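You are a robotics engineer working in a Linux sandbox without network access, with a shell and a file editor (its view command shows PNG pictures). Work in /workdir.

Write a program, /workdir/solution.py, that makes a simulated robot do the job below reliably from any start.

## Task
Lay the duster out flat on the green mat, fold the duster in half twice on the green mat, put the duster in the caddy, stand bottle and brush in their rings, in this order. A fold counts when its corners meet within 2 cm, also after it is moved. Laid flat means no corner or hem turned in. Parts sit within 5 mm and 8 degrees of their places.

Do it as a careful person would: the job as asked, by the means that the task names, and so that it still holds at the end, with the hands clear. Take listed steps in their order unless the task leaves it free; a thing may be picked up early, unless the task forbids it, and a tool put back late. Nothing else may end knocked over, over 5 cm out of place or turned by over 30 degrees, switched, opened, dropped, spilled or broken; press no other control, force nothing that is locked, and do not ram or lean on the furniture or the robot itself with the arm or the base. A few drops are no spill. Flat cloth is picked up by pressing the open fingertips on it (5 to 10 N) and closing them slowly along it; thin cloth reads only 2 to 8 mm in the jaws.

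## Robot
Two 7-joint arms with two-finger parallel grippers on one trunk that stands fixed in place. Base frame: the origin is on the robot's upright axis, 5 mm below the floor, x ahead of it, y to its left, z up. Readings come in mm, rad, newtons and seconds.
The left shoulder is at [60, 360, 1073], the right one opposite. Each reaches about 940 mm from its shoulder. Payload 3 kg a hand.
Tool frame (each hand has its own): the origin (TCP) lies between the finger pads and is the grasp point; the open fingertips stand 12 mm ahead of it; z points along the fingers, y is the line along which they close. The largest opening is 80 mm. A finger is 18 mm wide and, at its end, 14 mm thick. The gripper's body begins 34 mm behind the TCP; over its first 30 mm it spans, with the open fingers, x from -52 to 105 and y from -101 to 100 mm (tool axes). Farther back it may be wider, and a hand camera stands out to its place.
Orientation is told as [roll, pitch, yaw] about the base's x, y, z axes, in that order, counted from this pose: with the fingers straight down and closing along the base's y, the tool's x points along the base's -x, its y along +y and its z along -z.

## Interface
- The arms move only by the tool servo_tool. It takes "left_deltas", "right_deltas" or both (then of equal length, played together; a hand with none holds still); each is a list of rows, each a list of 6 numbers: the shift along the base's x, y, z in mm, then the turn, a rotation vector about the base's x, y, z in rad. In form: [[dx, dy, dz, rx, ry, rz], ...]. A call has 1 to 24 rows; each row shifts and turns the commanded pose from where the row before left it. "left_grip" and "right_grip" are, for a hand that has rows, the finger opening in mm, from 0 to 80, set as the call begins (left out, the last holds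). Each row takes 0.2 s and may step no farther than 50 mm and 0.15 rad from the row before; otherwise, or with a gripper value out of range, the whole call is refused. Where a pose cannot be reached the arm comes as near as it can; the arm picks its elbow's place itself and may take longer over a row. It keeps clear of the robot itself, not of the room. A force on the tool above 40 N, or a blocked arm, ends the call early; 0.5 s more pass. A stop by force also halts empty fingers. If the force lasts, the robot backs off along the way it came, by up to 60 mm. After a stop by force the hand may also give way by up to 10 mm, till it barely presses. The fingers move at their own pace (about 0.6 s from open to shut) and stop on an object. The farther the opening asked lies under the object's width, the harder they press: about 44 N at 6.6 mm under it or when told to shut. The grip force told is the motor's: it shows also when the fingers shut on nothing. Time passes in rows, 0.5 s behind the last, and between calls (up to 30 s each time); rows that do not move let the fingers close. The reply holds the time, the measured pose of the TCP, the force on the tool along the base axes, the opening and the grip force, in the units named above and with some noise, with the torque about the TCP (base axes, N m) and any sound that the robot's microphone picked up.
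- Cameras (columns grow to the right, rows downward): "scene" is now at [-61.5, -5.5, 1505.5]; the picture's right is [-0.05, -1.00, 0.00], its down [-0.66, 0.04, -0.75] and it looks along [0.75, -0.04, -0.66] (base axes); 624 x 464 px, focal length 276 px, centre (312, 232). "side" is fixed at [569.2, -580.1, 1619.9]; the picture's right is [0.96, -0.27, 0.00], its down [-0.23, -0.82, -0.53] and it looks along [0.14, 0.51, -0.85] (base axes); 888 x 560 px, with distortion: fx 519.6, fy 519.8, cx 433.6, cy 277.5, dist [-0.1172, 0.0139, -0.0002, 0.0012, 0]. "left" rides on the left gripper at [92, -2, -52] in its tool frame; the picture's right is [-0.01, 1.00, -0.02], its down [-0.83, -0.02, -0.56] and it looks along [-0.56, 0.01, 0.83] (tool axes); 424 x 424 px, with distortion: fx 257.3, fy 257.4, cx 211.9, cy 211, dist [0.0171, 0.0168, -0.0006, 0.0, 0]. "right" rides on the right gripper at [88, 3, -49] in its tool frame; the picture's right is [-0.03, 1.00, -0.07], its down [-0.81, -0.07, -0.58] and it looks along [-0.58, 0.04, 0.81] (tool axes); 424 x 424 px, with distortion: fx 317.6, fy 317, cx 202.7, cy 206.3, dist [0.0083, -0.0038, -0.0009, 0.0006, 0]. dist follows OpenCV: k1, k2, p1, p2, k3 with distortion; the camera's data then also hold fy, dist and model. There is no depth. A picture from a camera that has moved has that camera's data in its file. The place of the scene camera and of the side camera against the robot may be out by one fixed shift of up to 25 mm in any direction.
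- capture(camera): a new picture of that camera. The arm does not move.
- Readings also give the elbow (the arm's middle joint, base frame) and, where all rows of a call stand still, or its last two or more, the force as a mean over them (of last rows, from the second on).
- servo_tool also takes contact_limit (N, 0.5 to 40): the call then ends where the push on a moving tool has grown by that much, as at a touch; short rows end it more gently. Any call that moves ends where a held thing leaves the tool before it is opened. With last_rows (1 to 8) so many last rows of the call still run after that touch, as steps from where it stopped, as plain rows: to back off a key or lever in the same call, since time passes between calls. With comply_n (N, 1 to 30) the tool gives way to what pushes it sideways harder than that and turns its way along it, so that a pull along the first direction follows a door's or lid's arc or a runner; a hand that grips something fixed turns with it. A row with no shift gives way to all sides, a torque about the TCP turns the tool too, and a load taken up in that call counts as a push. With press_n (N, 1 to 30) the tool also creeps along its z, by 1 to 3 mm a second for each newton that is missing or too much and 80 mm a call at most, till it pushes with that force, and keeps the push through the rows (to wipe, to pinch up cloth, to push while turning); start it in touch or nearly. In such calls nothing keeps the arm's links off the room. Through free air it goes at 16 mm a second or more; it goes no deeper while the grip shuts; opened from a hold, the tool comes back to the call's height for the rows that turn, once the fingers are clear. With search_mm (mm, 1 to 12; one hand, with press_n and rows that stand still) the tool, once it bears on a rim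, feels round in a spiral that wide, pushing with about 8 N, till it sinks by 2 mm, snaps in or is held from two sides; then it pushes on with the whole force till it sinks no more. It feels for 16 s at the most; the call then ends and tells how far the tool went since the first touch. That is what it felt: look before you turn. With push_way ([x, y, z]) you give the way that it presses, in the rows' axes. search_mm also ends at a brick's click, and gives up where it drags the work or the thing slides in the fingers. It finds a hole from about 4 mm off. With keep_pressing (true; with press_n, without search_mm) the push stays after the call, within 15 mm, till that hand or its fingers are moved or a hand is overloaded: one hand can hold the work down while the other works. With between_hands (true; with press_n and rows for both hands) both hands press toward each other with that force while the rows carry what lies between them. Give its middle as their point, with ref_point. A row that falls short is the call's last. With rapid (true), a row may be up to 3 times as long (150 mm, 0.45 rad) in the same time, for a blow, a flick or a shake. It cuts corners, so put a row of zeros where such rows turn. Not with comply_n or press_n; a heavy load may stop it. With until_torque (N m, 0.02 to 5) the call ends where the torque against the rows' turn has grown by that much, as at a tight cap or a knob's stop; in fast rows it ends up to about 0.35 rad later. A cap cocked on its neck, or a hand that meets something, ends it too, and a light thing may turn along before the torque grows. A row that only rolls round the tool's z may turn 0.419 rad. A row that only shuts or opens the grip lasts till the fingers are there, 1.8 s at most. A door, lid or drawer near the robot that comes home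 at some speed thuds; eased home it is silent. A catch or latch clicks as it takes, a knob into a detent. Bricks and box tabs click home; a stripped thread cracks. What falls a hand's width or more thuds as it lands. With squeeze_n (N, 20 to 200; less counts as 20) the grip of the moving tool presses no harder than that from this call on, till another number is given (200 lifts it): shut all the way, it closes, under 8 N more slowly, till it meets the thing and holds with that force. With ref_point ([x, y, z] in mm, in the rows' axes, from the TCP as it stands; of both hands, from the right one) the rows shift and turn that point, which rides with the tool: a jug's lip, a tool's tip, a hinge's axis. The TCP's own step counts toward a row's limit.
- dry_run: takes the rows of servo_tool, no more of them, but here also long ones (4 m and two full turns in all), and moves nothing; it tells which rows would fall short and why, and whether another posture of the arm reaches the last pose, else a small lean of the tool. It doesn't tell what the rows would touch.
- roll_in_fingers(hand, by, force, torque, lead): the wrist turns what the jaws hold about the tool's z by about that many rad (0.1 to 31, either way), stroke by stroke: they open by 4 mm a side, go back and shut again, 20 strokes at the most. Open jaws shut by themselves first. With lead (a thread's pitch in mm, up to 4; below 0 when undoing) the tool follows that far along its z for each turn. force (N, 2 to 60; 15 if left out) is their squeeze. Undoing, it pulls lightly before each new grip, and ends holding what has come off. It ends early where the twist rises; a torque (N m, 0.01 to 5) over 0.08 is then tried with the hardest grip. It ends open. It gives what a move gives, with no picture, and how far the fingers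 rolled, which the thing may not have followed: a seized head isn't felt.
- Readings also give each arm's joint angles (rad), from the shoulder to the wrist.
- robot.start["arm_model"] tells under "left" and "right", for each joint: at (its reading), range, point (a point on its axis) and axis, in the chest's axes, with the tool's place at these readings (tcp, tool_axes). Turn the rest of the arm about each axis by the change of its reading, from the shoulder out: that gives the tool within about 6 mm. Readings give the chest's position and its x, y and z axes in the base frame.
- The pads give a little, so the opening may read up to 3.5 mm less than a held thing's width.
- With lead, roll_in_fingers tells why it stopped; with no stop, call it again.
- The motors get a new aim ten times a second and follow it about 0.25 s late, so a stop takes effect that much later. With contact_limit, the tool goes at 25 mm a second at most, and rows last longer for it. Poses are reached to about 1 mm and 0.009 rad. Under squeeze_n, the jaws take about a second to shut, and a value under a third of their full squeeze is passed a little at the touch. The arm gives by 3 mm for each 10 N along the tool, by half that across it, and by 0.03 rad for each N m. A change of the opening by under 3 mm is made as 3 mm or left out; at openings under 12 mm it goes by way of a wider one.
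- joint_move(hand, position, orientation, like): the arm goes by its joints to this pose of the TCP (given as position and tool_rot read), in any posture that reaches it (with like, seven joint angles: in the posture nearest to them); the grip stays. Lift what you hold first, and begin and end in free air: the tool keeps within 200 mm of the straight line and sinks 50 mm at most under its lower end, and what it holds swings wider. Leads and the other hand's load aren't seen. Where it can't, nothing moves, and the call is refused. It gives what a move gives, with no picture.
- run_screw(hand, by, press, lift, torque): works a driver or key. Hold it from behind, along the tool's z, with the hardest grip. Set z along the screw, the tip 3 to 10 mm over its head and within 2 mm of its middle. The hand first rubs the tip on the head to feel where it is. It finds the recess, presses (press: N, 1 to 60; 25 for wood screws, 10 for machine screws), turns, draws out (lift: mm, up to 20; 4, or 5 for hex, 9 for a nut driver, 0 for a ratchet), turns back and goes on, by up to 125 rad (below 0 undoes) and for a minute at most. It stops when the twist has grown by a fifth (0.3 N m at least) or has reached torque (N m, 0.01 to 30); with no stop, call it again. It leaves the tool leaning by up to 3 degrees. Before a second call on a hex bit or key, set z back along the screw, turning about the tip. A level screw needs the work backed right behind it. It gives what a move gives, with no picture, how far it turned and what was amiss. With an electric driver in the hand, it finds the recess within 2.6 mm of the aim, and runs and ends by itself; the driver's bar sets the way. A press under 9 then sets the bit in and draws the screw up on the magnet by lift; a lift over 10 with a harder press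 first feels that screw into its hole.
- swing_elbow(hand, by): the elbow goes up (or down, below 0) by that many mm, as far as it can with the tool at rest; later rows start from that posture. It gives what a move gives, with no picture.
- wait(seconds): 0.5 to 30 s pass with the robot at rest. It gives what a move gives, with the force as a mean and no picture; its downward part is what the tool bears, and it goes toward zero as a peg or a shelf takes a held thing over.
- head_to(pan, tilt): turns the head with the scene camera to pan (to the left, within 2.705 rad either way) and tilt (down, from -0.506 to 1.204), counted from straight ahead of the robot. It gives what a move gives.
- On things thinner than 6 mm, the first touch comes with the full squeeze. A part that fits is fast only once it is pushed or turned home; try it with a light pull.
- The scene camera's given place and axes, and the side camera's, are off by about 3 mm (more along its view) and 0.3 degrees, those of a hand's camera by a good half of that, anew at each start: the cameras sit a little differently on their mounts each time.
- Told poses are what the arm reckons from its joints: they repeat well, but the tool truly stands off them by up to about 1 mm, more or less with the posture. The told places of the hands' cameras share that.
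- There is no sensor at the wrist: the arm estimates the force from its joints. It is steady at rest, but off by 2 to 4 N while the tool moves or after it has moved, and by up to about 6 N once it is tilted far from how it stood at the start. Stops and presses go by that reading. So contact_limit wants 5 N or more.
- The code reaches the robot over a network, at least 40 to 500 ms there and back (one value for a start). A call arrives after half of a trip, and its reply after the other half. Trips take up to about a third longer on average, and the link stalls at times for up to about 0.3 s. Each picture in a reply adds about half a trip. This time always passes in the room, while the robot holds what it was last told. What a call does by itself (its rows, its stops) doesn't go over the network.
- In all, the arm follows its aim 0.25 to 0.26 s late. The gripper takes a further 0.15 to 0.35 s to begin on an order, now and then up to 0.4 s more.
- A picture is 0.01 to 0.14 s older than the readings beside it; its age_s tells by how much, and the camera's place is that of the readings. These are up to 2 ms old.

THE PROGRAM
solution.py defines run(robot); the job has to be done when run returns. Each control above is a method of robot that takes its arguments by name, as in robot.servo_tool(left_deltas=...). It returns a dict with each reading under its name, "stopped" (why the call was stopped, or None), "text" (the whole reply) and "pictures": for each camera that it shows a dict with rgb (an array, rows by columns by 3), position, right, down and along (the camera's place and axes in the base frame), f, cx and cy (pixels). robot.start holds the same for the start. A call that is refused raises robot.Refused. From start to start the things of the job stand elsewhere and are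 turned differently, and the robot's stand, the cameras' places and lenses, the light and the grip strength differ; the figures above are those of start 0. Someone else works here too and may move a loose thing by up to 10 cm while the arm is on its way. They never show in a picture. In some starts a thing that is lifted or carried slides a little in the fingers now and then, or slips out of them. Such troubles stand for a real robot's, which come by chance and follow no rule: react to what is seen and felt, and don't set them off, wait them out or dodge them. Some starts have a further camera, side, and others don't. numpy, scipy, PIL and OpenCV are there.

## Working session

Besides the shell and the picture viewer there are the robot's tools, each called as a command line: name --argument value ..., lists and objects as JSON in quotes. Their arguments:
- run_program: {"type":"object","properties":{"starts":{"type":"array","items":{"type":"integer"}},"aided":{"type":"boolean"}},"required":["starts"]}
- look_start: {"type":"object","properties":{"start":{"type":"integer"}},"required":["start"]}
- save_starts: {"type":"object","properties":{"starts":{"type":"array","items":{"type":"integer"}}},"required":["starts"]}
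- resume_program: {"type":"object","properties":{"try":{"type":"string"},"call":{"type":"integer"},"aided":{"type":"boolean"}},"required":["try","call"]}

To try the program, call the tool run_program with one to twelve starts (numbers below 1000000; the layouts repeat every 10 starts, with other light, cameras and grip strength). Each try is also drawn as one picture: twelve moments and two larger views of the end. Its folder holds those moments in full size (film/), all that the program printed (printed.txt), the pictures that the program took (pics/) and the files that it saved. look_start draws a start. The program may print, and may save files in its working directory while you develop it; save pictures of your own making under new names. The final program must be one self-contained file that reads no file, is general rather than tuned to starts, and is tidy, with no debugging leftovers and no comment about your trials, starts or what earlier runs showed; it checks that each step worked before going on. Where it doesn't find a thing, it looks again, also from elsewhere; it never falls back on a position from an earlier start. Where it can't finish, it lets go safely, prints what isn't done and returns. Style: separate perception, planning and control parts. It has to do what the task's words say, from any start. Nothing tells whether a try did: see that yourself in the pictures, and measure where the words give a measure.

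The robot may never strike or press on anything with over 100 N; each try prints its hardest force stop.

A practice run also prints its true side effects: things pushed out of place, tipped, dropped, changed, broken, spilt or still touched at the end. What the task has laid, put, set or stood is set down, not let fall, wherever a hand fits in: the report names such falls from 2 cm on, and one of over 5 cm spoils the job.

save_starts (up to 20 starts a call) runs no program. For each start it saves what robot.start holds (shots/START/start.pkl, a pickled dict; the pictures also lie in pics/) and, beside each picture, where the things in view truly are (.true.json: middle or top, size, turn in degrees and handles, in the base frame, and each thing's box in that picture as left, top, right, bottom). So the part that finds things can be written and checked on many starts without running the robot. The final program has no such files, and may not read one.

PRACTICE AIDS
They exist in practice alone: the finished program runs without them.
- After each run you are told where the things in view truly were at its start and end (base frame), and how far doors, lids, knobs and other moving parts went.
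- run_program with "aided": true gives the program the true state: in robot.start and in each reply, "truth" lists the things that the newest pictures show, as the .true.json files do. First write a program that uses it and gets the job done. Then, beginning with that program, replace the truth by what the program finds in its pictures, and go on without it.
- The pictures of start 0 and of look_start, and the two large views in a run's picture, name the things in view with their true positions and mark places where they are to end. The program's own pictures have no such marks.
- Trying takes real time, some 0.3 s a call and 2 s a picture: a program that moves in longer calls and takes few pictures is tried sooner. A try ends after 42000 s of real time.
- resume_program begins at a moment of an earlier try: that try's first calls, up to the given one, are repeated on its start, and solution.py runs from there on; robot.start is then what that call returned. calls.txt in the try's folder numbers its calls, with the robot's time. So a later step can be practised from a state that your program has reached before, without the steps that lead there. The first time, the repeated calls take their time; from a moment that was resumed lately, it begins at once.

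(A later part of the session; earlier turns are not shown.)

View /workdir/tmp/a.png

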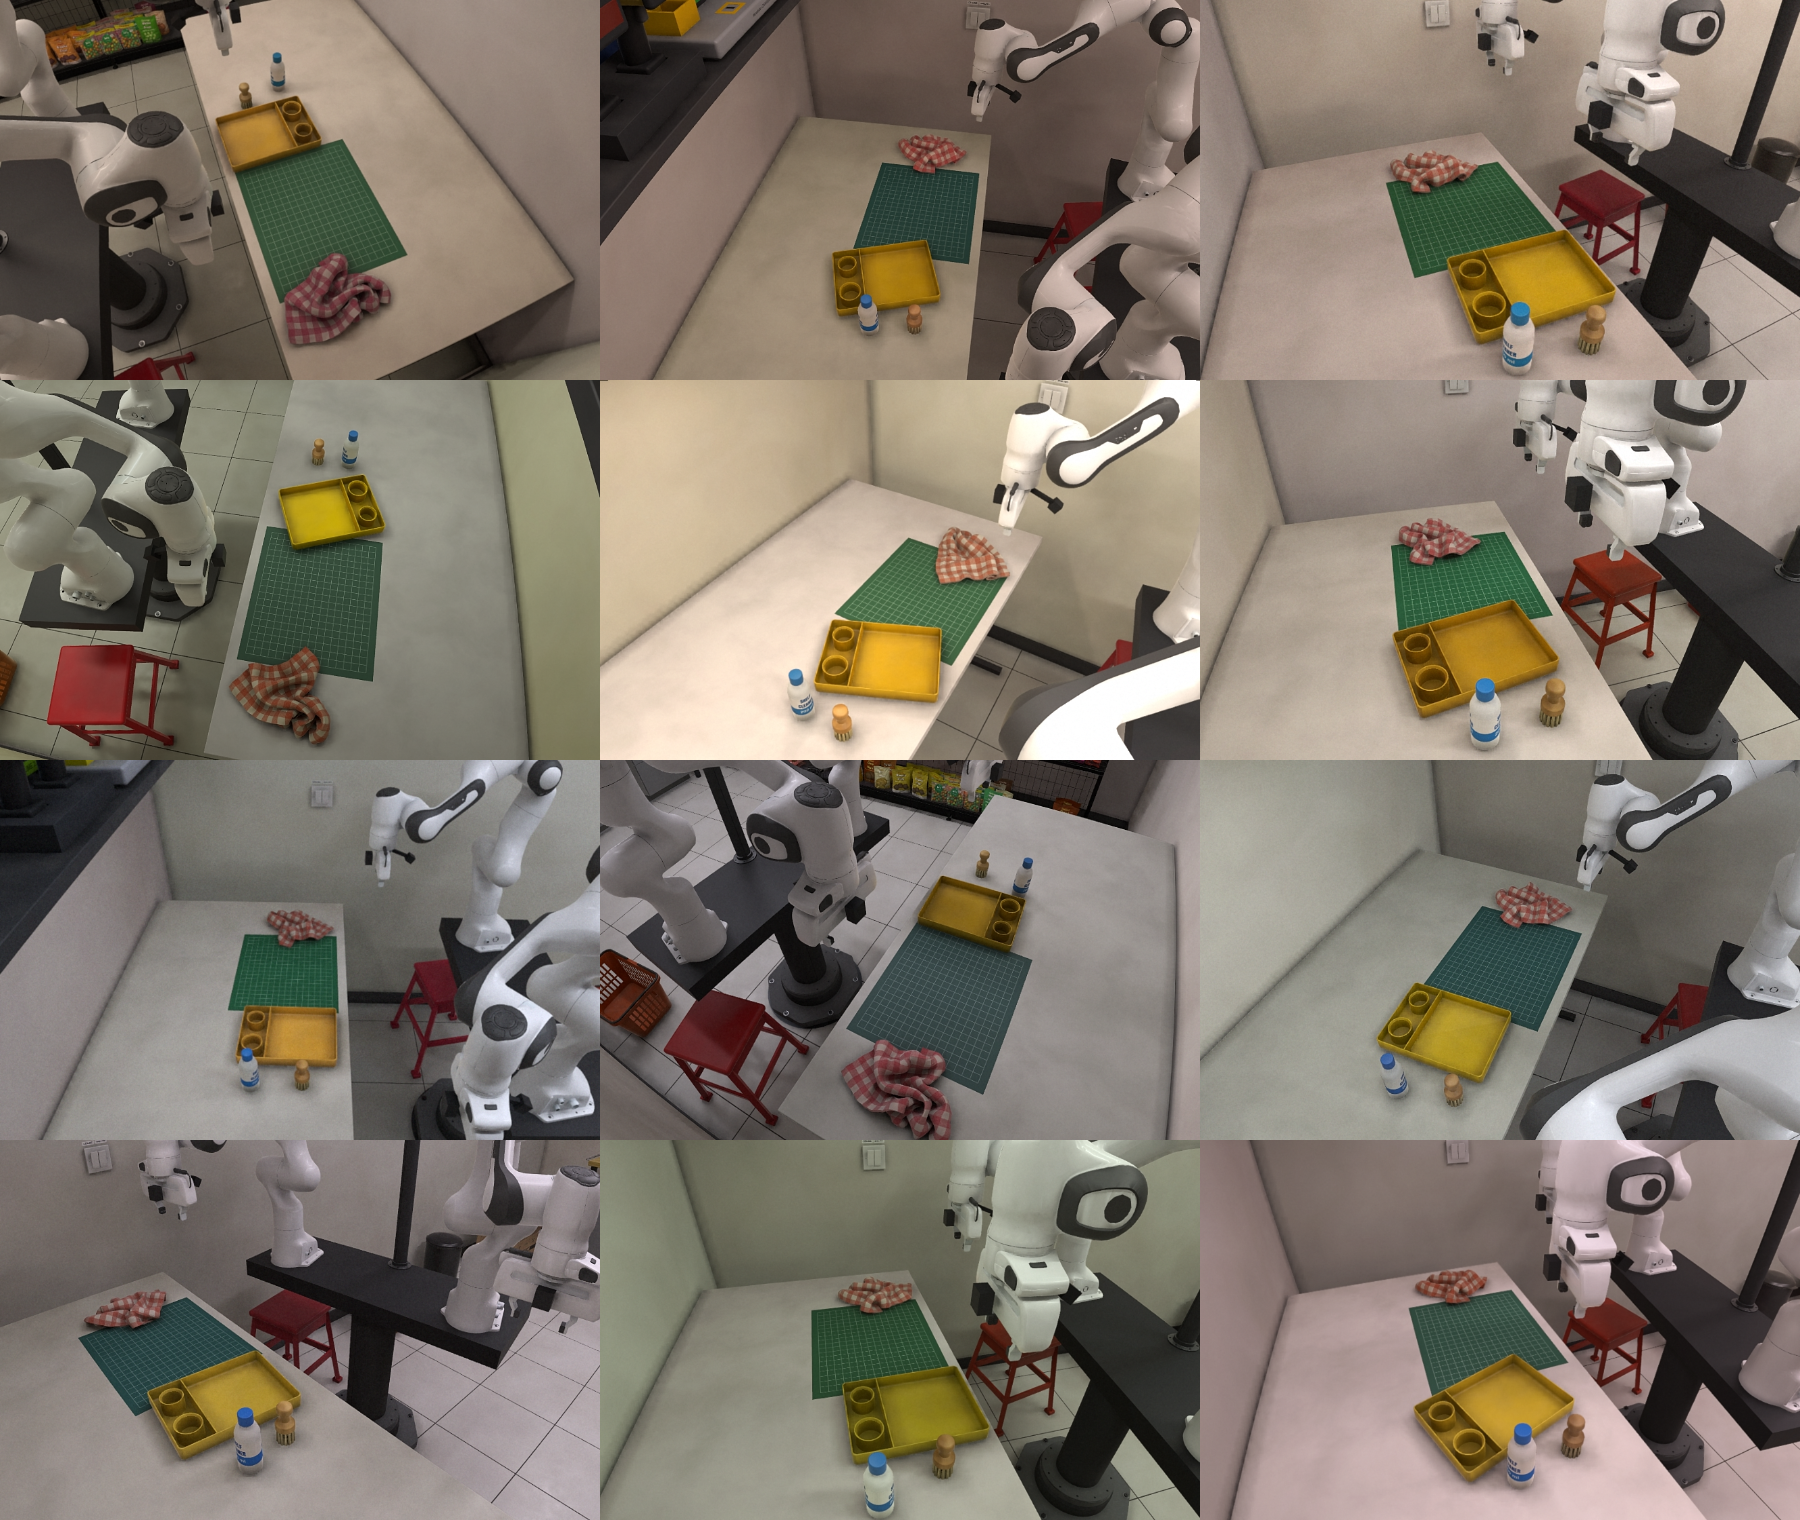

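View /workdir/tmp/b.png

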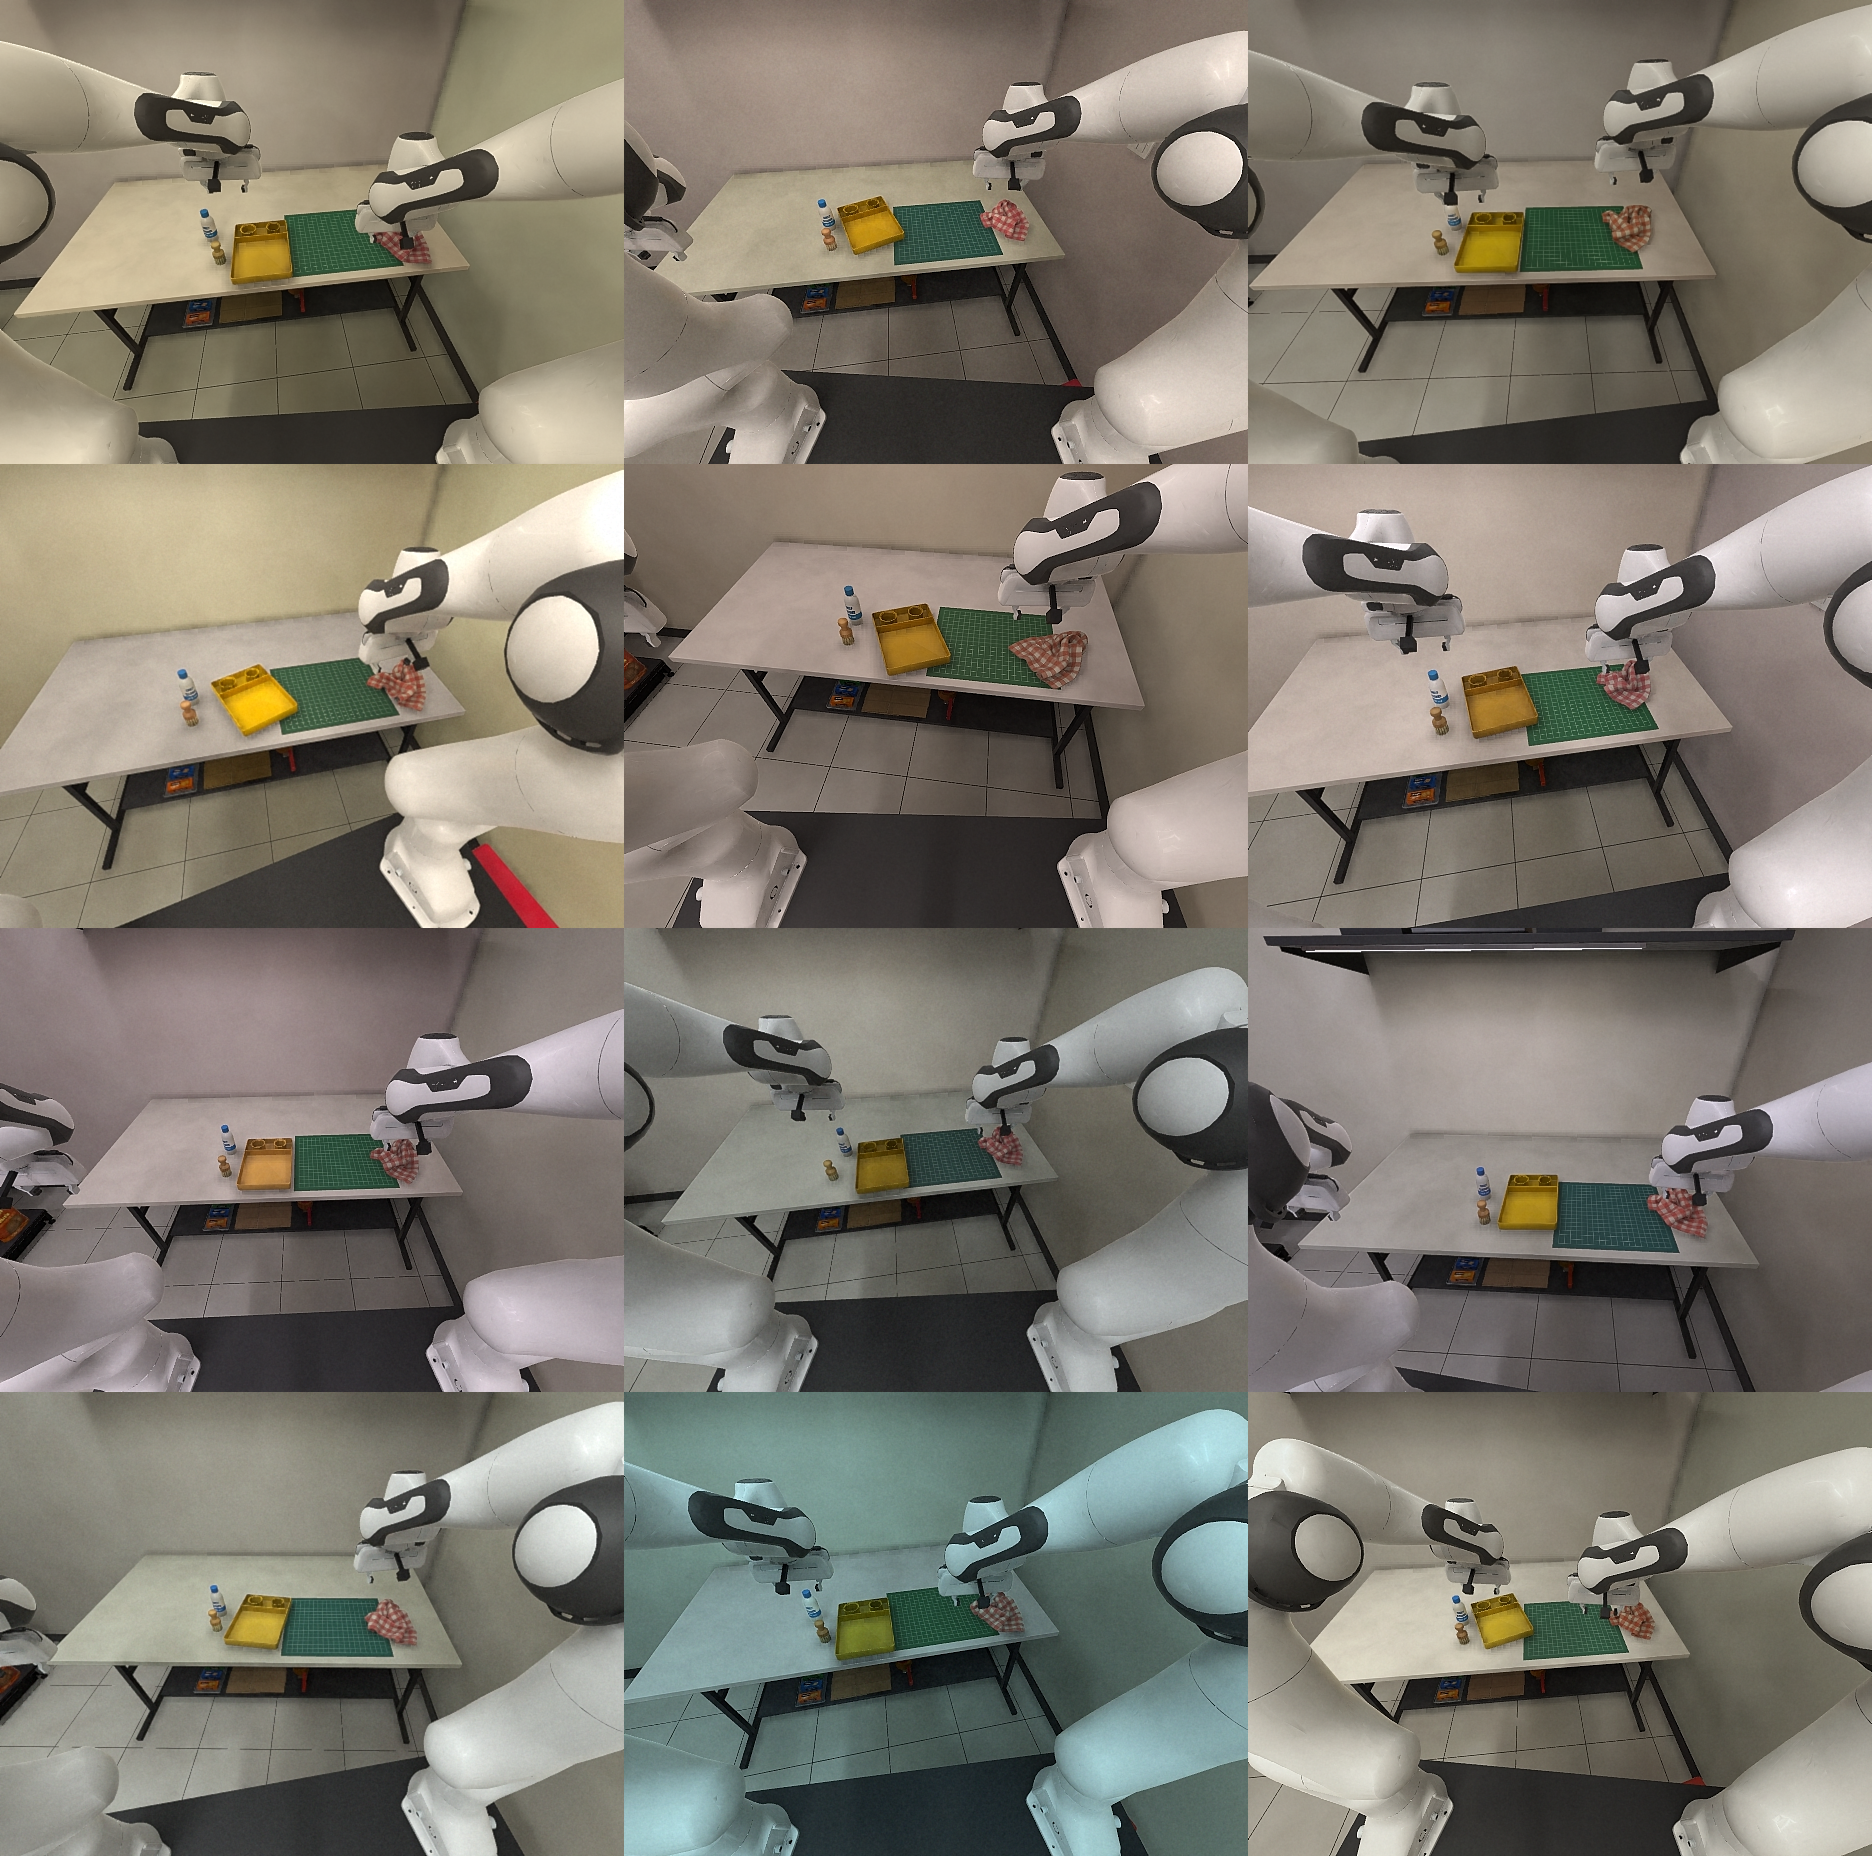

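```bash
cd /workdir && python3 -c "
import json,pickle
for i in range(20):
    th={}
    for c in ['scene','side','left','right']:
        for t in json.load(open(f'shots/{i}/pics/000_{c}.true.json'))['things']:
            t.pop('box',None)
            th[(t['name'],'top' in t)]=t
    s=pickle.load(open(f'shots/{i}/start.pkl','rb'))
    print('---',i,s['left_position'],s['right_position'],s['head pan, tilt'],s['pictures']['side']['position'],[ (c,p['f']) for c,p in s['pictures'].items()])
    for t in th.values(): print('  ',' '.join(f'{k}={v}' for k,v in t.items()).replace('.0',''))
"; python3 -c "
import numpy,scipy,cv2,PIL;print(numpy.__version__,scipy.__version__,cv2.__version__,PIL.__version__)
import pkgutil;print([m.name for m in pkgutil.iter_modules() if 'site-packages' in str(m.module_finder)])"; which gcc g++ cc clang
```

```text
--- 0 [619.3, 209.2, 1090.1] [492.3, -234.3, 999.5] [-0.052, 0.724] [ 569.2 -580.1 1619.9] [('scene', 275.8), ('right', 317.6), ('left', 257.3), ('side', 519.6)]
   name=duster centre=[757, -393, 763] corners=[[792, -290, 753], [629, -355, 752], [609, -460, 749], [868, -434, 748]] top_z=804 own_corners=[[747, -414, 747], [868, -434, 748], [732, -291, 749], [609, -460, 749]] lies_open=0.36
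   name=green mat top=[772, -140, 745] size=[420, 360] yaw=-85
   name=caddy top=[666, 158, 749] size=[200, 200] yaw=-84
   name=caddy centre=[706, 162, 765] size=[210, 290, 40] yaw=-84 tilt=0 foot_top_z=[745, 785]
   name=shelf cleaner bottle centre=[794, 369, 816] size=[49, 49, 142] yaw=-98 tilt=0 foot_top_z=[745, 887]
   name=round shelf brush centre=[667, 312, 793] size=[42, 42, 96] yaw=-75 tilt=0 foot_top_z=[745, 841]
--- 1 [316.8, 692.2, 1016.0] [616.4, -179.0, 1052.7] [0.054, 0.752] [ 392.5 1121.9 1926.4] [('scene', 263.3), ('right', 281.1), ('left', 267.8), ('side', 733.6)]
   name=duster centre=[824, -272, 763] corners=[[841, -161, 754], [711, -250, 749], [689, -323, 748], [937, -311, 745]] top_z=801 own_corners=[[815, -294, 745], [937, -311, 745], [765, -173, 747], [689, -323, 748]] lies_open=0.32
   name=green mat top=[754, 8, 742] size=[420, 360] yaw=-80
   name=caddy top=[721, 304, 746] size=[200, 200] yaw=-60
   name=caddy centre=[756, 324, 762] size=[210, 290, 40] yaw=-60 tilt=0 foot_top_z=[742, 782]
   name=shelf cleaner bottle centre=[732, 487, 813] size=[49, 49, 142] yaw=-61 tilt=0 foot_top_z=[742, 884]
   name=round shelf brush centre=[619, 444, 790] size=[42, 42, 96] yaw=-88 tilt=0 foot_top_z=[742, 838]
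--- 2 [612.3, 187.2, 1047.5] [612.5, -264.5, 1078.8] [-0.103, 0.733] [1047.9  637.4 1343.2] [('scene', 291.9), ('right', 297.5), ('left', 278.8), ('side', 576.6)]
   name=duster centre=[795, -375, 764] corners=[[714, -277, 772], [646, -338, 750], [872, -480, 748], [868, -279, 754]] top_z=803 own_corners=[[777, -391, 747], [872, -480, 748], [825, -267, 749], [646, -338, 750]] lies_open=0.34
   name=green mat top=[766, -156, 745] size=[420, 360] yaw=-94
   name=caddy top=[714, 167, 749] size=[200, 200] yaw=-95
   name=caddy centre=[754, 163, 765] size=[210, 290, 40] yaw=-95 tilt=0 foot_top_z=[745, 785]
   name=shelf cleaner bottle centre=[860, 314, 816] size=[49, 49, 142] yaw=-81 tilt=0 foot_top_z=[745, 887]
   name=round shelf brush centre=[728, 339, 793] size=[42, 42, 96] yaw=-88 tilt=0 foot_top_z=[745, 841]
--- 3 [453.9, 505.1, 1057.1] [415.3, -459.5, 1031.6] [-0.368, 0.757] [ 620.2 -824.6 1771.7] [('scene', 290.5), ('right', 293.5), ('left', 281.7), ('side', 575.5)]
   name=duster centre=[597, -685, 766] corners=[[639, -544, 752], [443, -654, 751], [520, -732, 758], [692, -753, 767]] top_z=807 own_corners=[[579, -695, 751], [664, -781, 749], [639, -544, 752], [443, -654, 751]] lies_open=0.34
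   name=green mat top=[666, -400, 747] size=[420, 360] yaw=-98
   name=caddy top=[678, -126, 751] size=[200, 200] yaw=-76
   name=caddy centre=[716, -116, 767] size=[210, 290, 40] yaw=-76 tilt=0 foot_top_z=[747, 787]
   name=shelf cleaner bottle centre=[786, 93, 818] size=[49, 49, 142] yaw=-71 tilt=0 foot_top_z=[747, 889]
   name=round shelf brush centre=[681, 102, 795] size=[42, 42, 96] yaw=-79 tilt=0 foot_top_z=[747, 843]
--- 4 [395.4, 612.7, 1058.3] [551.0, -240.8, 1015.9] [0.026, 0.922] [ 404.1  774.6 1654.3] [('scene', 311.0), ('right', 257.7), ('left', 327.5), ('side', 687.8)]
   name=duster centre=[687, -403, 756] corners=[[724, -240, 744], [542, -360, 743], [751, -511, 742], [784, -491, 755]] top_z=799 own_corners=[[671, -418, 742], [751, -511, 742], [724, -240, 744], [542, -360, 743]] lies_open=0.42
   name=green mat top=[748, -194, 739] size=[420, 360] yaw=-96
   name=caddy top=[718, 86, 743] size=[200, 200] yaw=-72
   name=caddy centre=[756, 99, 759] size=[210, 290, 40] yaw=-72 tilt=0 foot_top_z=[739, 779]
   name=shelf cleaner bottle centre=[854, 301, 810] size=[49, 49, 142] yaw=-112 tilt=0 foot_top_z=[739, 881]
   name=round shelf brush centre=[746, 310, 787] size=[42, 42, 96] yaw=-135 tilt=0 foot_top_z=[739, 835]
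--- 5 [632.7, 216.6, 1082.0] [568.6, -256.9, 1022.3] [-0.148, 0.728] [ 879.8  638.7 1354. ] [('scene', 320.2), ('right', 322.7), ('left', 262.9), ('side', 585.6)]
   name=duster centre=[831, -393, 756] corners=[[844, -273, 741], [685, -360, 741], [896, -488, 739], [921, -456, 747]] top_z=795 own_corners=[[811, -406, 739], [896, -488, 739], [844, -273, 741], [685, -360, 741]] lies_open=0.33
   name=green mat top=[770, -208, 736] size=[420, 360] yaw=-89
   name=caddy top=[757, 81, 740] size=[200, 200] yaw=-79
   name=caddy centre=[796, 88, 756] size=[210, 290, 40] yaw=-79 tilt=0 foot_top_z=[736, 776]
   name=shelf cleaner bottle centre=[813, 277, 807] size=[49, 49, 142] yaw=-110 tilt=0 foot_top_z=[736, 878]
   name=round shelf brush centre=[689, 265, 784] size=[42, 42, 96] yaw=-75 tilt=0 foot_top_z=[736, 832]
--- 6 [377.7, 634.8, 1019.1] [466.7, -264.8, 1053.2] [-0.042, 0.74] [ 679.1 1144.2 1836.9] [('scene', 257.3), ('right', 269.7), ('left', 331.4), ('side', 712.0)]
   name=duster centre=[766, -407, 751] corners=[[799, -288, 735], [604, -402, 736], [692, -467, 744], [861, -473, 743]] top_z=791 own_corners=[[746, -419, 734], [843, -494, 734], [769, -278, 735], [604, -402, 736]] lies_open=0.34
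   name=green mat top=[775, -153, 731] size=[420, 360] yaw=-90
   name=caddy top=[710, 172, 735] size=[200, 200] yaw=-90
   name=caddy centre=[750, 172, 751] size=[210, 290, 40] yaw=-90 tilt=0 foot_top_z=[731, 771]
   name=shelf cleaner bottle centre=[845, 346, 802] size=[49, 49, 142] yaw=-115 tilt=0 foot_top_z=[731, 873]
   name=round shelf brush centre=[703, 339, 779] size=[42, 42, 96] yaw=-67 tilt=0 foot_top_z=[731, 827]
--- 7 [600.2, 329.3, 1064.8] [573.0, -246.5, 1017.0] [-0.044, 0.756] [ 956.8 -575.8 1560.6] [('scene', 238.9), ('right', 304.4), ('left', 292.3), ('side', 534.6)]
   name=duster centre=[817, -388, 759] corners=[[849, -286, 742], [696, -334, 752], [664, -430, 744], [927, -447, 742]] top_z=799 own_corners=[[807, -412, 742], [927, -447, 742], [790, -278, 744], [664, -430, 744]] lies_open=0.35
   name=green mat top=[762, -110, 740] size=[420, 360] yaw=-84
   name=caddy top=[655, 175, 743] size=[200, 200] yaw=-81
   name=caddy centre=[694, 181, 759] size=[210, 290, 40] yaw=-81 tilt=0 foot_top_z=[739, 779]
   name=shelf cleaner bottle centre=[783, 353, 810] size=[49, 49, 142] yaw=-99 tilt=0 foot_top_z=[739, 881]
   name=round shelf brush centre=[634, 378, 787] size=[42, 42, 96] yaw=-112 tilt=0 foot_top_z=[739, 835]
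--- 8 [348.7, 664.9, 1024.6] [572.5, -248.2, 999.1] [0.141, 0.581] [ 334.2  767.7 1690.9] [('scene', 287.3), ('right', 252.5), ('left', 300.5), ('side', 644.8)]
   name=duster centre=[813, -329, 762] corners=[[831, -220, 747], [662, -387, 747], [750, -419, 746], [927, -355, 747]] top_z=806 own_corners=[[803, -354, 745], [920, -368, 745], [783, -219, 746], [662, -387, 747]] lies_open=0.35
   name=green mat top=[752, -72, 742] size=[420, 360] yaw=-85
   name=caddy top=[723, 235, 746] size=[200, 200] yaw=-83
   name=caddy centre=[763, 240, 762] size=[210, 290, 40] yaw=-83 tilt=0 foot_top_z=[742, 782]
   name=shelf cleaner bottle centre=[771, 434, 813] size=[49, 49, 142] yaw=-61 tilt=0 foot_top_z=[742, 884]
   name=round shelf brush centre=[642, 387, 790] size=[42, 42, 96] yaw=-78 tilt=0 foot_top_z=[742, 838]
--- 9 [412.9, 587.6, 1004.4] [561.5, -352.5, 1065.0] [-0.164, 0.738] [1261.   675.7 1438.8] [('scene', 265.6), ('right', 280.9), ('left', 292.5), ('side', 649.4)]
   name=duster centre=[689, -484, 767] corners=[[730, -391, 756], [558, -459, 778], [542, -527, 754], [809, -529, 763]] top_z=805 own_corners=[[679, -502, 752], [801, -534, 752], [644, -389, 752], [542, -527, 754]] lies_open=0.34
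   name=green mat top=[719, -251, 749] size=[420, 360] yaw=-100
   name=caddy top=[740, 66, 753] size=[200, 200] yaw=-107
   name=caddy centre=[778, 54, 769] size=[210, 290, 40] yaw=-107 tilt=0 foot_top_z=[749, 789]
   name=shelf cleaner bottle centre=[866, 224, 820] size=[49, 49, 142] yaw=-104 tilt=0 foot_top_z=[749, 891]
   name=round shelf brush centre=[769, 231, 797] size=[42, 42, 96] yaw=-86 tilt=0 foot_top_z=[749, 845]
--- 10 [585.6, 280.9, 1045.7] [511.1, -208.3, 1013.1] [-0.117, 0.763] [ 808.   720.9 1361.3] [('scene', 265.8), ('right', 316.9), ('left', 319.9), ('side', 520.2)]
   name=duster centre=[757, -393, 763] corners=[[792, -290, 753], [629, -355, 752], [609, -460, 749], [868, -434, 748]] top_z=804 own_corners=[[747, -414, 747], [868, -434, 748], [732, -291, 749], [609, -460, 749]] lies_open=0.36
   name=green mat top=[772, -140, 745] size=[420, 360] yaw=-85
   name=caddy top=[666, 158, 749] size=[200, 200] yaw=-84
   name=caddy centre=[706, 162, 765] size=[210, 290, 40] yaw=-84 tilt=0 foot_top_z=[745, 785]
   name=shelf cleaner bottle centre=[794, 369, 816] size=[49, 49, 142] yaw=-98 tilt=0 foot_top_z=[745, 887]
   name=round shelf brush centre=[667, 312, 793] size=[42, 42, 96] yaw=-75 tilt=0 foot_top_z=[745, 841]
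--- 11 [607.4, 307.2, 1016.9] [526.0, -84.2, 1019.7] [0.082, 0.738] [ 841.8  864.3 1344.4] [('scene', 253.3), ('right', 274.1), ('left', 294.1), ('side', 523.7)]
   name=duster centre=[824, -272, 763] corners=[[841, -161, 754], [711, -250, 749], [689, -323, 748], [937, -311, 745]] top_z=801 own_corners=[[815, -294, 745], [937, -311, 745], [765, -173, 747], [689, -323, 748]] lies_open=0.32
   name=green mat top=[754, 8, 742] size=[420, 360] yaw=-80
   name=caddy top=[721, 304, 746] size=[200, 200] yaw=-60
   name=caddy centre=[756, 324, 762] size=[210, 290, 40] yaw=-60 tilt=0 foot_top_z=[742, 782]
   name=shelf cleaner bottle centre=[732, 487, 813] size=[49, 49, 142] yaw=-61 tilt=0 foot_top_z=[742, 884]
   name=round shelf brush centre=[619, 444, 790] size=[42, 42, 96] yaw=-88 tilt=0 foot_top_z=[742, 838]
--- 12 [379.9, 631.7, 1034.3] [502.0, -256.4, 1066.5] [-0.033, 0.642] [ 837.8  822.9 1646. ] [('scene', 234.0), ('right', 303.1), ('left', 304.7), ('side', 676.4)]
   name=duster centre=[795, -375, 764] corners=[[714, -277, 772], [646, -338, 750], [872, -480, 748], [868, -279, 754]] top_z=803 own_corners=[[777, -391, 747], [872, -480, 748], [825, -267, 749], [646, -338, 750]] lies_open=0.34
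   name=green mat top=[766, -156, 745] size=[420, 360] yaw=-94
   name=caddy top=[714, 167, 749] size=[200, 200] yaw=-95
   name=caddy centre=[754, 163, 765] size=[210, 290, 40] yaw=-95 tilt=0 foot_top_z=[745, 785]
   name=shelf cleaner bottle centre=[860, 314, 816] size=[49, 49, 142] yaw=-81 tilt=0 foot_top_z=[745, 887]
   name=round shelf brush centre=[728, 339, 793] size=[42, 42, 96] yaw=-88 tilt=0 foot_top_z=[745, 841]
--- 13 [453.9, 505.5, 988.4] [487.9, -492.4, 991.2] [-0.314, 0.742] [ 605.2  732.3 1586.4] [('scene', 258.7), ('right', 287.5), ('left', 277.3), ('side', 691.0)]
   name=duster centre=[597, -685, 766] corners=[[639, -544, 752], [443, -654, 751], [520, -732, 758], [692, -753, 767]] top_z=807 own_corners=[[579, -695, 751], [664, -781, 749], [639, -544, 752], [443, -654, 751]] lies_open=0.34
   name=green mat top=[666, -400, 747] size=[420, 360] yaw=-98
   name=caddy top=[678, -126, 751] size=[200, 200] yaw=-76
   name=caddy centre=[716, -116, 767] size=[210, 290, 40] yaw=-76 tilt=0 foot_top_z=[747, 787]
   name=shelf cleaner bottle centre=[786, 93, 818] size=[49, 49, 142] yaw=-71 tilt=0 foot_top_z=[747, 889]
   name=round shelf brush centre=[681, 102, 795] size=[42, 42, 96] yaw=-79 tilt=0 foot_top_z=[747, 843]
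--- 14 [395.4, 612.7, 982.4] [561.0, -272.2, 1072.2] [0.017, 0.855] [ 890.4  826.1 1575.3] [('scene', 299.0), ('right', 319.3), ('left', 268.4), ('side', 634.2)]
   name=duster centre=[687, -403, 756] corners=[[724, -240, 744], [542, -360, 743], [751, -511, 742], [784, -491, 755]] top_z=799 own_corners=[[671, -418, 742], [751, -511, 742], [724, -240, 744], [542, -360, 743]] lies_open=0.42
   name=green mat top=[748, -194, 739] size=[420, 360] yaw=-96
   name=caddy top=[718, 86, 743] size=[200, 200] yaw=-72
   name=caddy centre=[756, 99, 759] size=[210, 290, 40] yaw=-72 tilt=0 foot_top_z=[739, 779]
   name=shelf cleaner bottle centre=[854, 301, 810] size=[49, 49, 142] yaw=-112 tilt=0 foot_top_z=[739, 881]
   name=round shelf brush centre=[746, 310, 787] size=[42, 42, 96] yaw=-135 tilt=0 foot_top_z=[739, 835]
--- 15 [400.3, 606.4, 1009.7] [524.9, -371.3, 1031.1] [-0.089, 0.552] [ 837.   957.3 1987.2] [('scene', 252.3), ('right', 334.1), ('left', 293.2), ('side', 704.9)]
   name=duster centre=[831, -393, 756] corners=[[844, -273, 741], [685, -360, 741], [896, -488, 739], [921, -456, 747]] top_z=795 own_corners=[[811, -406, 739], [896, -488, 739], [844, -273, 741], [685, -360, 741]] lies_open=0.33
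   name=green mat top=[770, -208, 736] size=[420, 360] yaw=-89
   name=caddy top=[757, 81, 740] size=[200, 200] yaw=-79
   name=caddy centre=[796, 88, 756] size=[210, 290, 40] yaw=-79 tilt=0 foot_top_z=[736, 776]
   name=shelf cleaner bottle centre=[813, 277, 807] size=[49, 49, 142] yaw=-110 tilt=0 foot_top_z=[736, 878]
   name=round shelf brush centre=[689, 265, 784] size=[42, 42, 96] yaw=-75 tilt=0 foot_top_z=[736, 832]
--- 16 [377.8, 635.4, 1005.6] [537.8, -317.0, 1031.6] [-0.089, 0.745] [ 911.8 -497.  1778.1] [('scene', 278.1), ('right', 325.5), ('left', 269.3), ('side', 514.4)]
   name=duster centre=[766, -407, 751] corners=[[799, -287, 735], [605, -402, 736], [692, -467, 744], [862, -473, 743]] top_z=791 own_corners=[[746, -419, 734], [843, -494, 734], [769, -278, 735], [605, -402, 736]] lies_open=0.34
   name=green mat top=[775, -153, 731] size=[420, 360] yaw=-90
   name=caddy top=[710, 172, 735] size=[200, 200] yaw=-90
   name=caddy centre=[750, 172, 751] size=[210, 290, 40] yaw=-90 tilt=0 foot_top_z=[731, 771]
   name=shelf cleaner bottle centre=[845, 347, 802] size=[49, 49, 142] yaw=-115 tilt=0 foot_top_z=[731, 873]
   name=round shelf brush centre=[703, 339, 779] size=[42, 42, 96] yaw=-67 tilt=0 foot_top_z=[731, 827]
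--- 17 [366.6, 646.8, 1023.2] [462.9, -245.5, 1044.7] [0.014, 0.703] [ 812.4  984.3 1485.4] [('scene', 274.4), ('right', 271.4), ('left', 284.2), ('side', 698.0)]
   name=duster centre=[817, -388, 759] corners=[[849, -286, 742], [696, -334, 752], [664, -430, 744], [927, -447, 742]] top_z=799 own_corners=[[807, -412, 742], [927, -447, 742], [790, -278, 744], [664, -430, 744]] lies_open=0.35
   name=green mat top=[762, -110, 740] size=[420, 360] yaw=-84
   name=caddy top=[655, 175, 743] size=[200, 200] yaw=-81
   name=caddy centre=[694, 181, 759] size=[210, 290, 40] yaw=-81 tilt=0 foot_top_z=[739, 779]
   name=shelf cleaner bottle centre=[783, 353, 810] size=[49, 49, 142] yaw=-99 tilt=0 foot_top_z=[739, 881]
   name=round shelf brush centre=[633, 378, 787] size=[42, 42, 96] yaw=-112 tilt=0 foot_top_z=[739, 835]
--- 18 [635.5, 290.9, 1074.8] [569.7, -191.7, 1091.1] [-0.009, 0.745] [ 890.7  767.8 1386.7] [('scene', 266.9), ('right', 297.0), ('left', 258.8), ('side', 573.5)]
   name=duster centre=[813, -329, 762] corners=[[831, -220, 747], [662, -387, 747], [750, -419, 746], [927, -355, 747]] top_z=806 own_corners=[[803, -354, 745], [920, -368, 745], [783, -219, 746], [662, -387, 747]] lies_open=0.35
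   name=green mat top=[752, -72, 742] size=[420, 360] yaw=-85
   name=caddy top=[723, 235, 746] size=[200, 200] yaw=-83
   name=caddy centre=[763, 240, 762] size=[210, 290, 40] yaw=-83 tilt=0 foot_top_z=[742, 782]
   name=shelf cleaner bottle centre=[771, 434, 813] size=[49, 49, 142] yaw=-61 tilt=0 foot_top_z=[742, 884]
   name=round shelf brush centre=[642, 387, 790] size=[42, 42, 96] yaw=-78 tilt=0 foot_top_z=[742, 838]
--- 19 [413.6, 586.8, 1059.5] [524.1, -349.3, 1052.5] [-0.138, 0.714] [ 490.1 1011.9 1910.1] [('scene', 258.6), ('right', 266.4), ('left', 333.0), ('side', 698.0)]
   name=duster centre=[689, -484, 767] corners=[[730, -391, 756], [558, -459, 778], [542, -527, 754], [809, -529, 763]] top_z=805 own_corners=[[679, -502, 752], [801, -534, 752], [644, -389, 752], [542, -527, 754]] lies_open=0.34
   name=green mat top=[719, -251, 749] size=[420, 360] yaw=-100
   name=caddy top=[740, 66, 753] size=[200, 200] yaw=-107
   name=caddy centre=[778, 54, 769] size=[210, 290, 40] yaw=-107 tilt=0 foot_top_z=[749, 789]
   name=shelf cleaner bottle centre=[866, 224, 820] size=[49, 49, 142] yaw=-104 tilt=0 foot_top_z=[749, 891]
   name=round shelf brush centre=[769, 231, 797] size=[42, 42, 96] yaw=-86 tilt=0 foot_top_z=[749, 845]
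2.3.5 1.16.1 4.12.0 12.3.0
['OpenGL', 'PIL', 'absl', 'etils', 'fsspec', 'glfw', 'importlib_resources', 'mujoco', 'numpy', 'scipy', 'typing_extensions', 'zipp']which: no gcc in (/usr/local/sbin:/usr/local/bin:/usr/sbin:/usr/bin:/sbin:/bin)
which: no g++ in (/usr/local/sbin:/usr/local/bin:/usr/sbin:/usr/bin:/sbin:/bin)
which: no cc in (/usr/local/sbin:/usr/local/bin:/usr/sbin:/usr/bin:/sbin:/bin)
which: no clang in (/usr/local/sbin:/usr/local/bin:/usr/sbin:/usr/bin:/sbin:/bin)
```

```bash
mkdir -p /workdir/dev && cd /workdir/dev && cat > base.py <<'EOF'
import time, pickle, json
import numpy as np
import cv2
from scipy.spatial.transform import Rotation as Rot

R_DOWN = np.diag([-1.0, 1.0, -1.0])
UP = np.array([0.0, 0.0, 1.0])
HANDS = ("left", "right")
np.set_printoptions(precision=1, suppress=True, linewidth=200)

def unit(v):
    v = np.asarray(v, float)
    return v / max(np.linalg.norm(v), 1e-9)

def tool_rot(yaw, tilt=0.0, roll=0.0):
    """yaw about z; tilt>0 swings the fingertips away from the camera side."""
    return (Rot.from_euler("z", yaw) * Rot.from_euler("y", -tilt) * Rot.from_euler("x", roll)).as_matrix() @ R_DOWN

class Rig:
    def __init__(self, robot):
        self.robot = robot
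        self.last = robot.start
        self.pose = {}
        self.t0 = time.time()
        self.truth = {}
        self.n = 0
        self.note(robot.start)
        for h in HANDS:
            self.sync(h)
    def note(self, r):
        if "left_position" in r:
            self.last = r
        tr = r.get("truth")
        if tr:
            if isinstance(tr, dict):
                tr = tr.get("things", tr)
            for t in tr:
                self.truth[t["name"] + ("_top" if "top" in t else "")] = t
        return r
    def measured(self, h):
        return np.array(self.last[h + "_position"], float), Rot.from_euler("xyz", self.last[h + "_tool_rot"]).as_matrix() @ R_DOWN
    def sync(self, h):
        self.pose[h] = self.measured(h)
    def state(self, h, tag=""):
        r = self.last
        print(f"[{time.time()-self.t0:6.0f}s real, {r['time_s']:.1f}s] {tag} {h} p={r[h+'_position']} cmd={self.pose[h][0]} rot={r[h+'_tool_rot']} F={r[h+'_ft_force']} w={r[h+'_gripper_width']} gf={r[h+'_finger_force']} q={r[h+'_joint angles']} stop={r['stopped']} pics={list(r.get('pictures',{}))}", flush=True)
    def path(self, ways, step=40.0, turn=0.14, **kw):
        """ways: {hand: [(p,R),...]}"""
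        rows = {h: [] for h in ways}
        cur = {h: self.pose[h] for h in ways}
        for k in range(len(next(iter(ways.values())))):
            d = {}
            n = 1
            for h in ways:
                p, R = ways[h][k]
                p = cur[h][0] if p is None else np.asarray(p, float)
                R = cur[h][1] if R is None else R
                d[h] = np.r_[p - cur[h][0], Rot.from_matrix(R @ cur[h][1].T).as_rotvec()]
                n = max(n, int(np.ceil(np.linalg.norm(d[h][:3]) / step)), int(np.ceil(np.linalg.norm(d[h][3:]) / turn)))
                cur[h] = (p, R)
            for h in ways:
                rows[h] += [(d[h] / n).tolist()] * n
        n = len(next(iter(rows.values())))
        for i in range(0, n, 24):
            r = self.note(self.robot.servo_tool(**{h + "_deltas": rows[h][i:i + 24] for h in ways}, **kw))
            if r["stopped"]:
                for h in ways: self.sync(h)
                return r
        for h in ways:
            self.pose[h] = cur[h]
            if np.linalg.norm(self.measured(h)[0] - cur[h][0]) > 4:
                print("   short", h, cur[h][0], self.measured(h)[0], r["text"][:300])
            self.sync(h)
        return r
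    def move(self, h, p=None, R=None, grip=None, **kw):
        if grip is not None: kw[h + "_grip"] = grip
        return self.path({h: [(p, R)]}, **kw)
    def still(self, h, n, grip=None, **kw):
        if grip is not None: kw[h + "_grip"] = grip
        r = self.note(self.robot.servo_tool(**{h + "_deltas": [[0] * 6] * n}, **kw))
        self.sync(h)
        return r
    def look(self, cam, tag=""):
        r = self.note(self.robot.capture(camera=cam))
        d = self.truth.get("duster")
        if d: print(f"[{time.time()-self.t0:6.0f}s] look {cam} {tag}: own={np.array(d['own_corners']).astype(int).tolist()} c={d['centre']} top={d['top_z']} open={d.get('lies_open')}", {k: v for k, v in d.items() if k not in ('name','own_corners','centre','top_z','lies_open','corners','box')}, flush=True)
        return r["pictures"][cam]
    def corners(self):
        return np.array(self.truth["duster"]["own_corners"], float)
EOF
cat > e1.py <<'EOF'
def run(robot):
    g = Rig(robot)
    print(type(robot.start.get("truth")), [a for a in dir(robot) if not a.startswith('_')])
    zt = g.truth["green mat_top"]["top"][2]
    C = g.corners()
    c = np.array(g.truth["duster"]["centre"])
    r = g.move("right", [c[0] - 20, c[1], zt + 200], tool_rot(0, -0.3)); g.state("right", "over")
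    print(r["text"]); print(list(r))
    g.look("right")
    p = C[3] + 15 * unit((c - C[3]) * [1, 1, 0])
    g.move("right", [p[0], p[1], zt + 80], tool_rot(0.4), grip=40); g.state("right", "above")
    g.look("right")
    g.move("right", [p[0], p[1], zt + 30]); g.state("right", "near")
    r = g.move("right", [p[0], p[1], zt + 0], step=3, contact_limit=6); g.state("right", "touch"); print(r["text"])
    r = g.still("right", 4, press_n=7); g.state("right", "press"); print(r["text"])
    g.look("right")
    r = g.still("right", 8, press_n=7, grip=0); g.state("right", "shut"); print(r["text"])
    g.look("right")
    g.move("right", [p[0], p[1], zt + 100], step=20); g.state("right", "lift")
    g.look("right"); g.look("side")
    g.move("right", [680, -300, zt + 480], step=30); g.state("right", "lift")
    g.look("right"); g.look("side"); g.look("scene")
    g.note(robot.wait(seconds=2)); g.state("right", "wait")
    g.look("side")
EOF
cat base.py e1.py > ../solution.py
```

```text
(no output)
```

run_program --starts '[0]' --aided true

```text
start 0: the program ran to its end; ended at 24 s after 19 calls; force stops 0; side effects: wj duster is still touched; picture: runs/002_start0/film.png
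truly, at the start (base frame, mm): duster middle [757.0, -393.0, 763.0], its own corners [[747.0, -414.0, 747.0], [868.0, -434.0, 748.0], [732.0, -291.0, 749.0], [609.0, -460.0, 749.0]], 36% lying open; green mat top [772.0, -140.0, 745.0], turned -85.0 degrees; caddy top [666.0, 158.0, 749.0], turned -84.0 degrees; caddy middle [706.0, 162.0, 765.0], turned -84.0 degrees; shelf cleaner bottle middle [794.0, 369.0, 816.0], turned -98.0 degrees; round shelf brush middle [667.0, 312.0, 793.0], turned -75.0 degrees
truly, at the end (base frame, mm): duster middle [674.0, -305.0, 978.0], its own corners [[642.0, -298.0, 921.0], [718.0, -272.0, 770.0], [657.0, -379.0, 928.0], [668.0, -306.0, 1222.0]], 14% lying open; green mat top [772.0, -140.0, 745.0], turned -85.0 degrees; caddy top [666.0, 158.0, 749.0], turned -84.0 degrees; caddy middle [706.0, 162.0, 765.0], turned -84.0 degrees; shelf cleaner bottle middle [794.0, 369.0, 816.0], turned -98.0 degrees; round shelf brush middle [667.0, 312.0, 793.0], turned -75.0 degrees
: [2.0, -0.2, -0.4]
left_mean force: [2.02, -0.18, -0.38]
left_moment: [0.05, 0.18, 0.06]
left_gripper_width: 80.0
left_finger_force: 0.2
left_joint angles: [0.166, 0.08, 0.101, 1.918, -0.009, 1.143, 0.271]
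left_elbow: [164.0, 334.1, 1381.2]
right_position: [623.8, -453.6, 760.7]
right_tool_rot: [-0.002, -0.003, 0.4]
right_ft_force: [-2.7, -1.6, 7.8]
right_mean force: [-1.98, -1.63, 7.16]
right_moment: [0.23, 0.01, -0.04]
right_gripper_width: 3.8
right_finger_force: 12.9
right_joint angles: [-0.185, 0.616, 0.019, 2.103, -0.026, 0.421, -0.546]
right_elbow: [306.0, -405.0, 1282.9]
right joints allow a turn about the tool's z of: [3.316, -3.665]
chest position: [-0.2, 0.2, 1072.9]
chest axes: [[1.0, 0.0, 0.0002], [0.0, 1.0, -0.0001], [-0.0002, 0.0001, 1.0]]
head pan, tilt: [-0.052, 0.724]
[    31s] look right : own=[[747, -414, 747], [868, -434, 748], [732, -290, 749], [611, -459, 757]] c=[755.0, -393.0, 763.0] top=802.0 open=0.34 {}
[    36s real, 17.4s] lift right p=[621.5, -453.8, 841.5] cmd=[ 621.5 -453.8  841.5] rot=[-0.002, -0.003, 0.398] F=[-1.8, -0.8, 0.1] w=3.8 gf=11.9 q=[-0.192, 0.421, 0.026, 2.152, -0.019, 0.565, -0.552] stop=None pics=[]
[    37s] look right : own=[[742, -419, 748], [868, -434, 748], [731, -288, 749], [609, -460, 838]] c=[753.0, -395.0, 768.0] top=838.0 open=0.34 {}
[    38s] look side : own=[[742, -419, 748], [868, -434, 748], [731, -288, 749], [609, -459, 838]] c=[753.0, -395.0, 768.0] top=838.0 open=0.34 {}
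[    47s real, 20.9s] lift right p=[681.0, -300.3, 1224.7] cmd=[ 681.  -300.3 1224.7] rot=[-0.002, -0.002, 0.398] F=[0.0, -0.9, -1.3] w=3.5 gf=11.3 q=[-0.014, 0.216, 0.129, 1.395, -0.03, 1.529, -0.284] stop=None pics=[]
[    48s] look right : own=[[649, -285, 920], [728, -254, 772], [646, -364, 924], [668, -306, 1221]] c=[675.0, -294.0, 978.0] top=1221.0 open=0.16 {}
[    50s] look side : own=[[650, -294, 919], [725, -255, 773], [648, -377, 927], [668, -306, 1221]] c=[677.0, -297.0, 978.0] top=1221.0 open=0.16 {}
[    51s] look scene : own=[[643, -303, 920], [722, -260, 772], [657, -385, 929], [668, -306, 1222]] c=[678.0, -302.0, 978.0] top=1222.0 open=0.15 {}
[    56s real, 23.8s] wait right p=[680.5, -299.9, 1224.9] cmd=[ 681.  -300.3 1224.7] rot=[-0.002, -0.003, 0.398] F=[-0.8, -1.2, -2.0] w=3.5 gf=10.8 q=[-0.014, 0.216, 0.131, 1.396, -0.028, 1.529, -0.284] stop=None pics=[]
[    57s] look side : own=[[643, -300, 921], [718, -272, 770], [659, -381, 928], [668, -306, 1222]] c=[674.0, -306.0, 978.0] top=1222.0 open=0.15 {}
```

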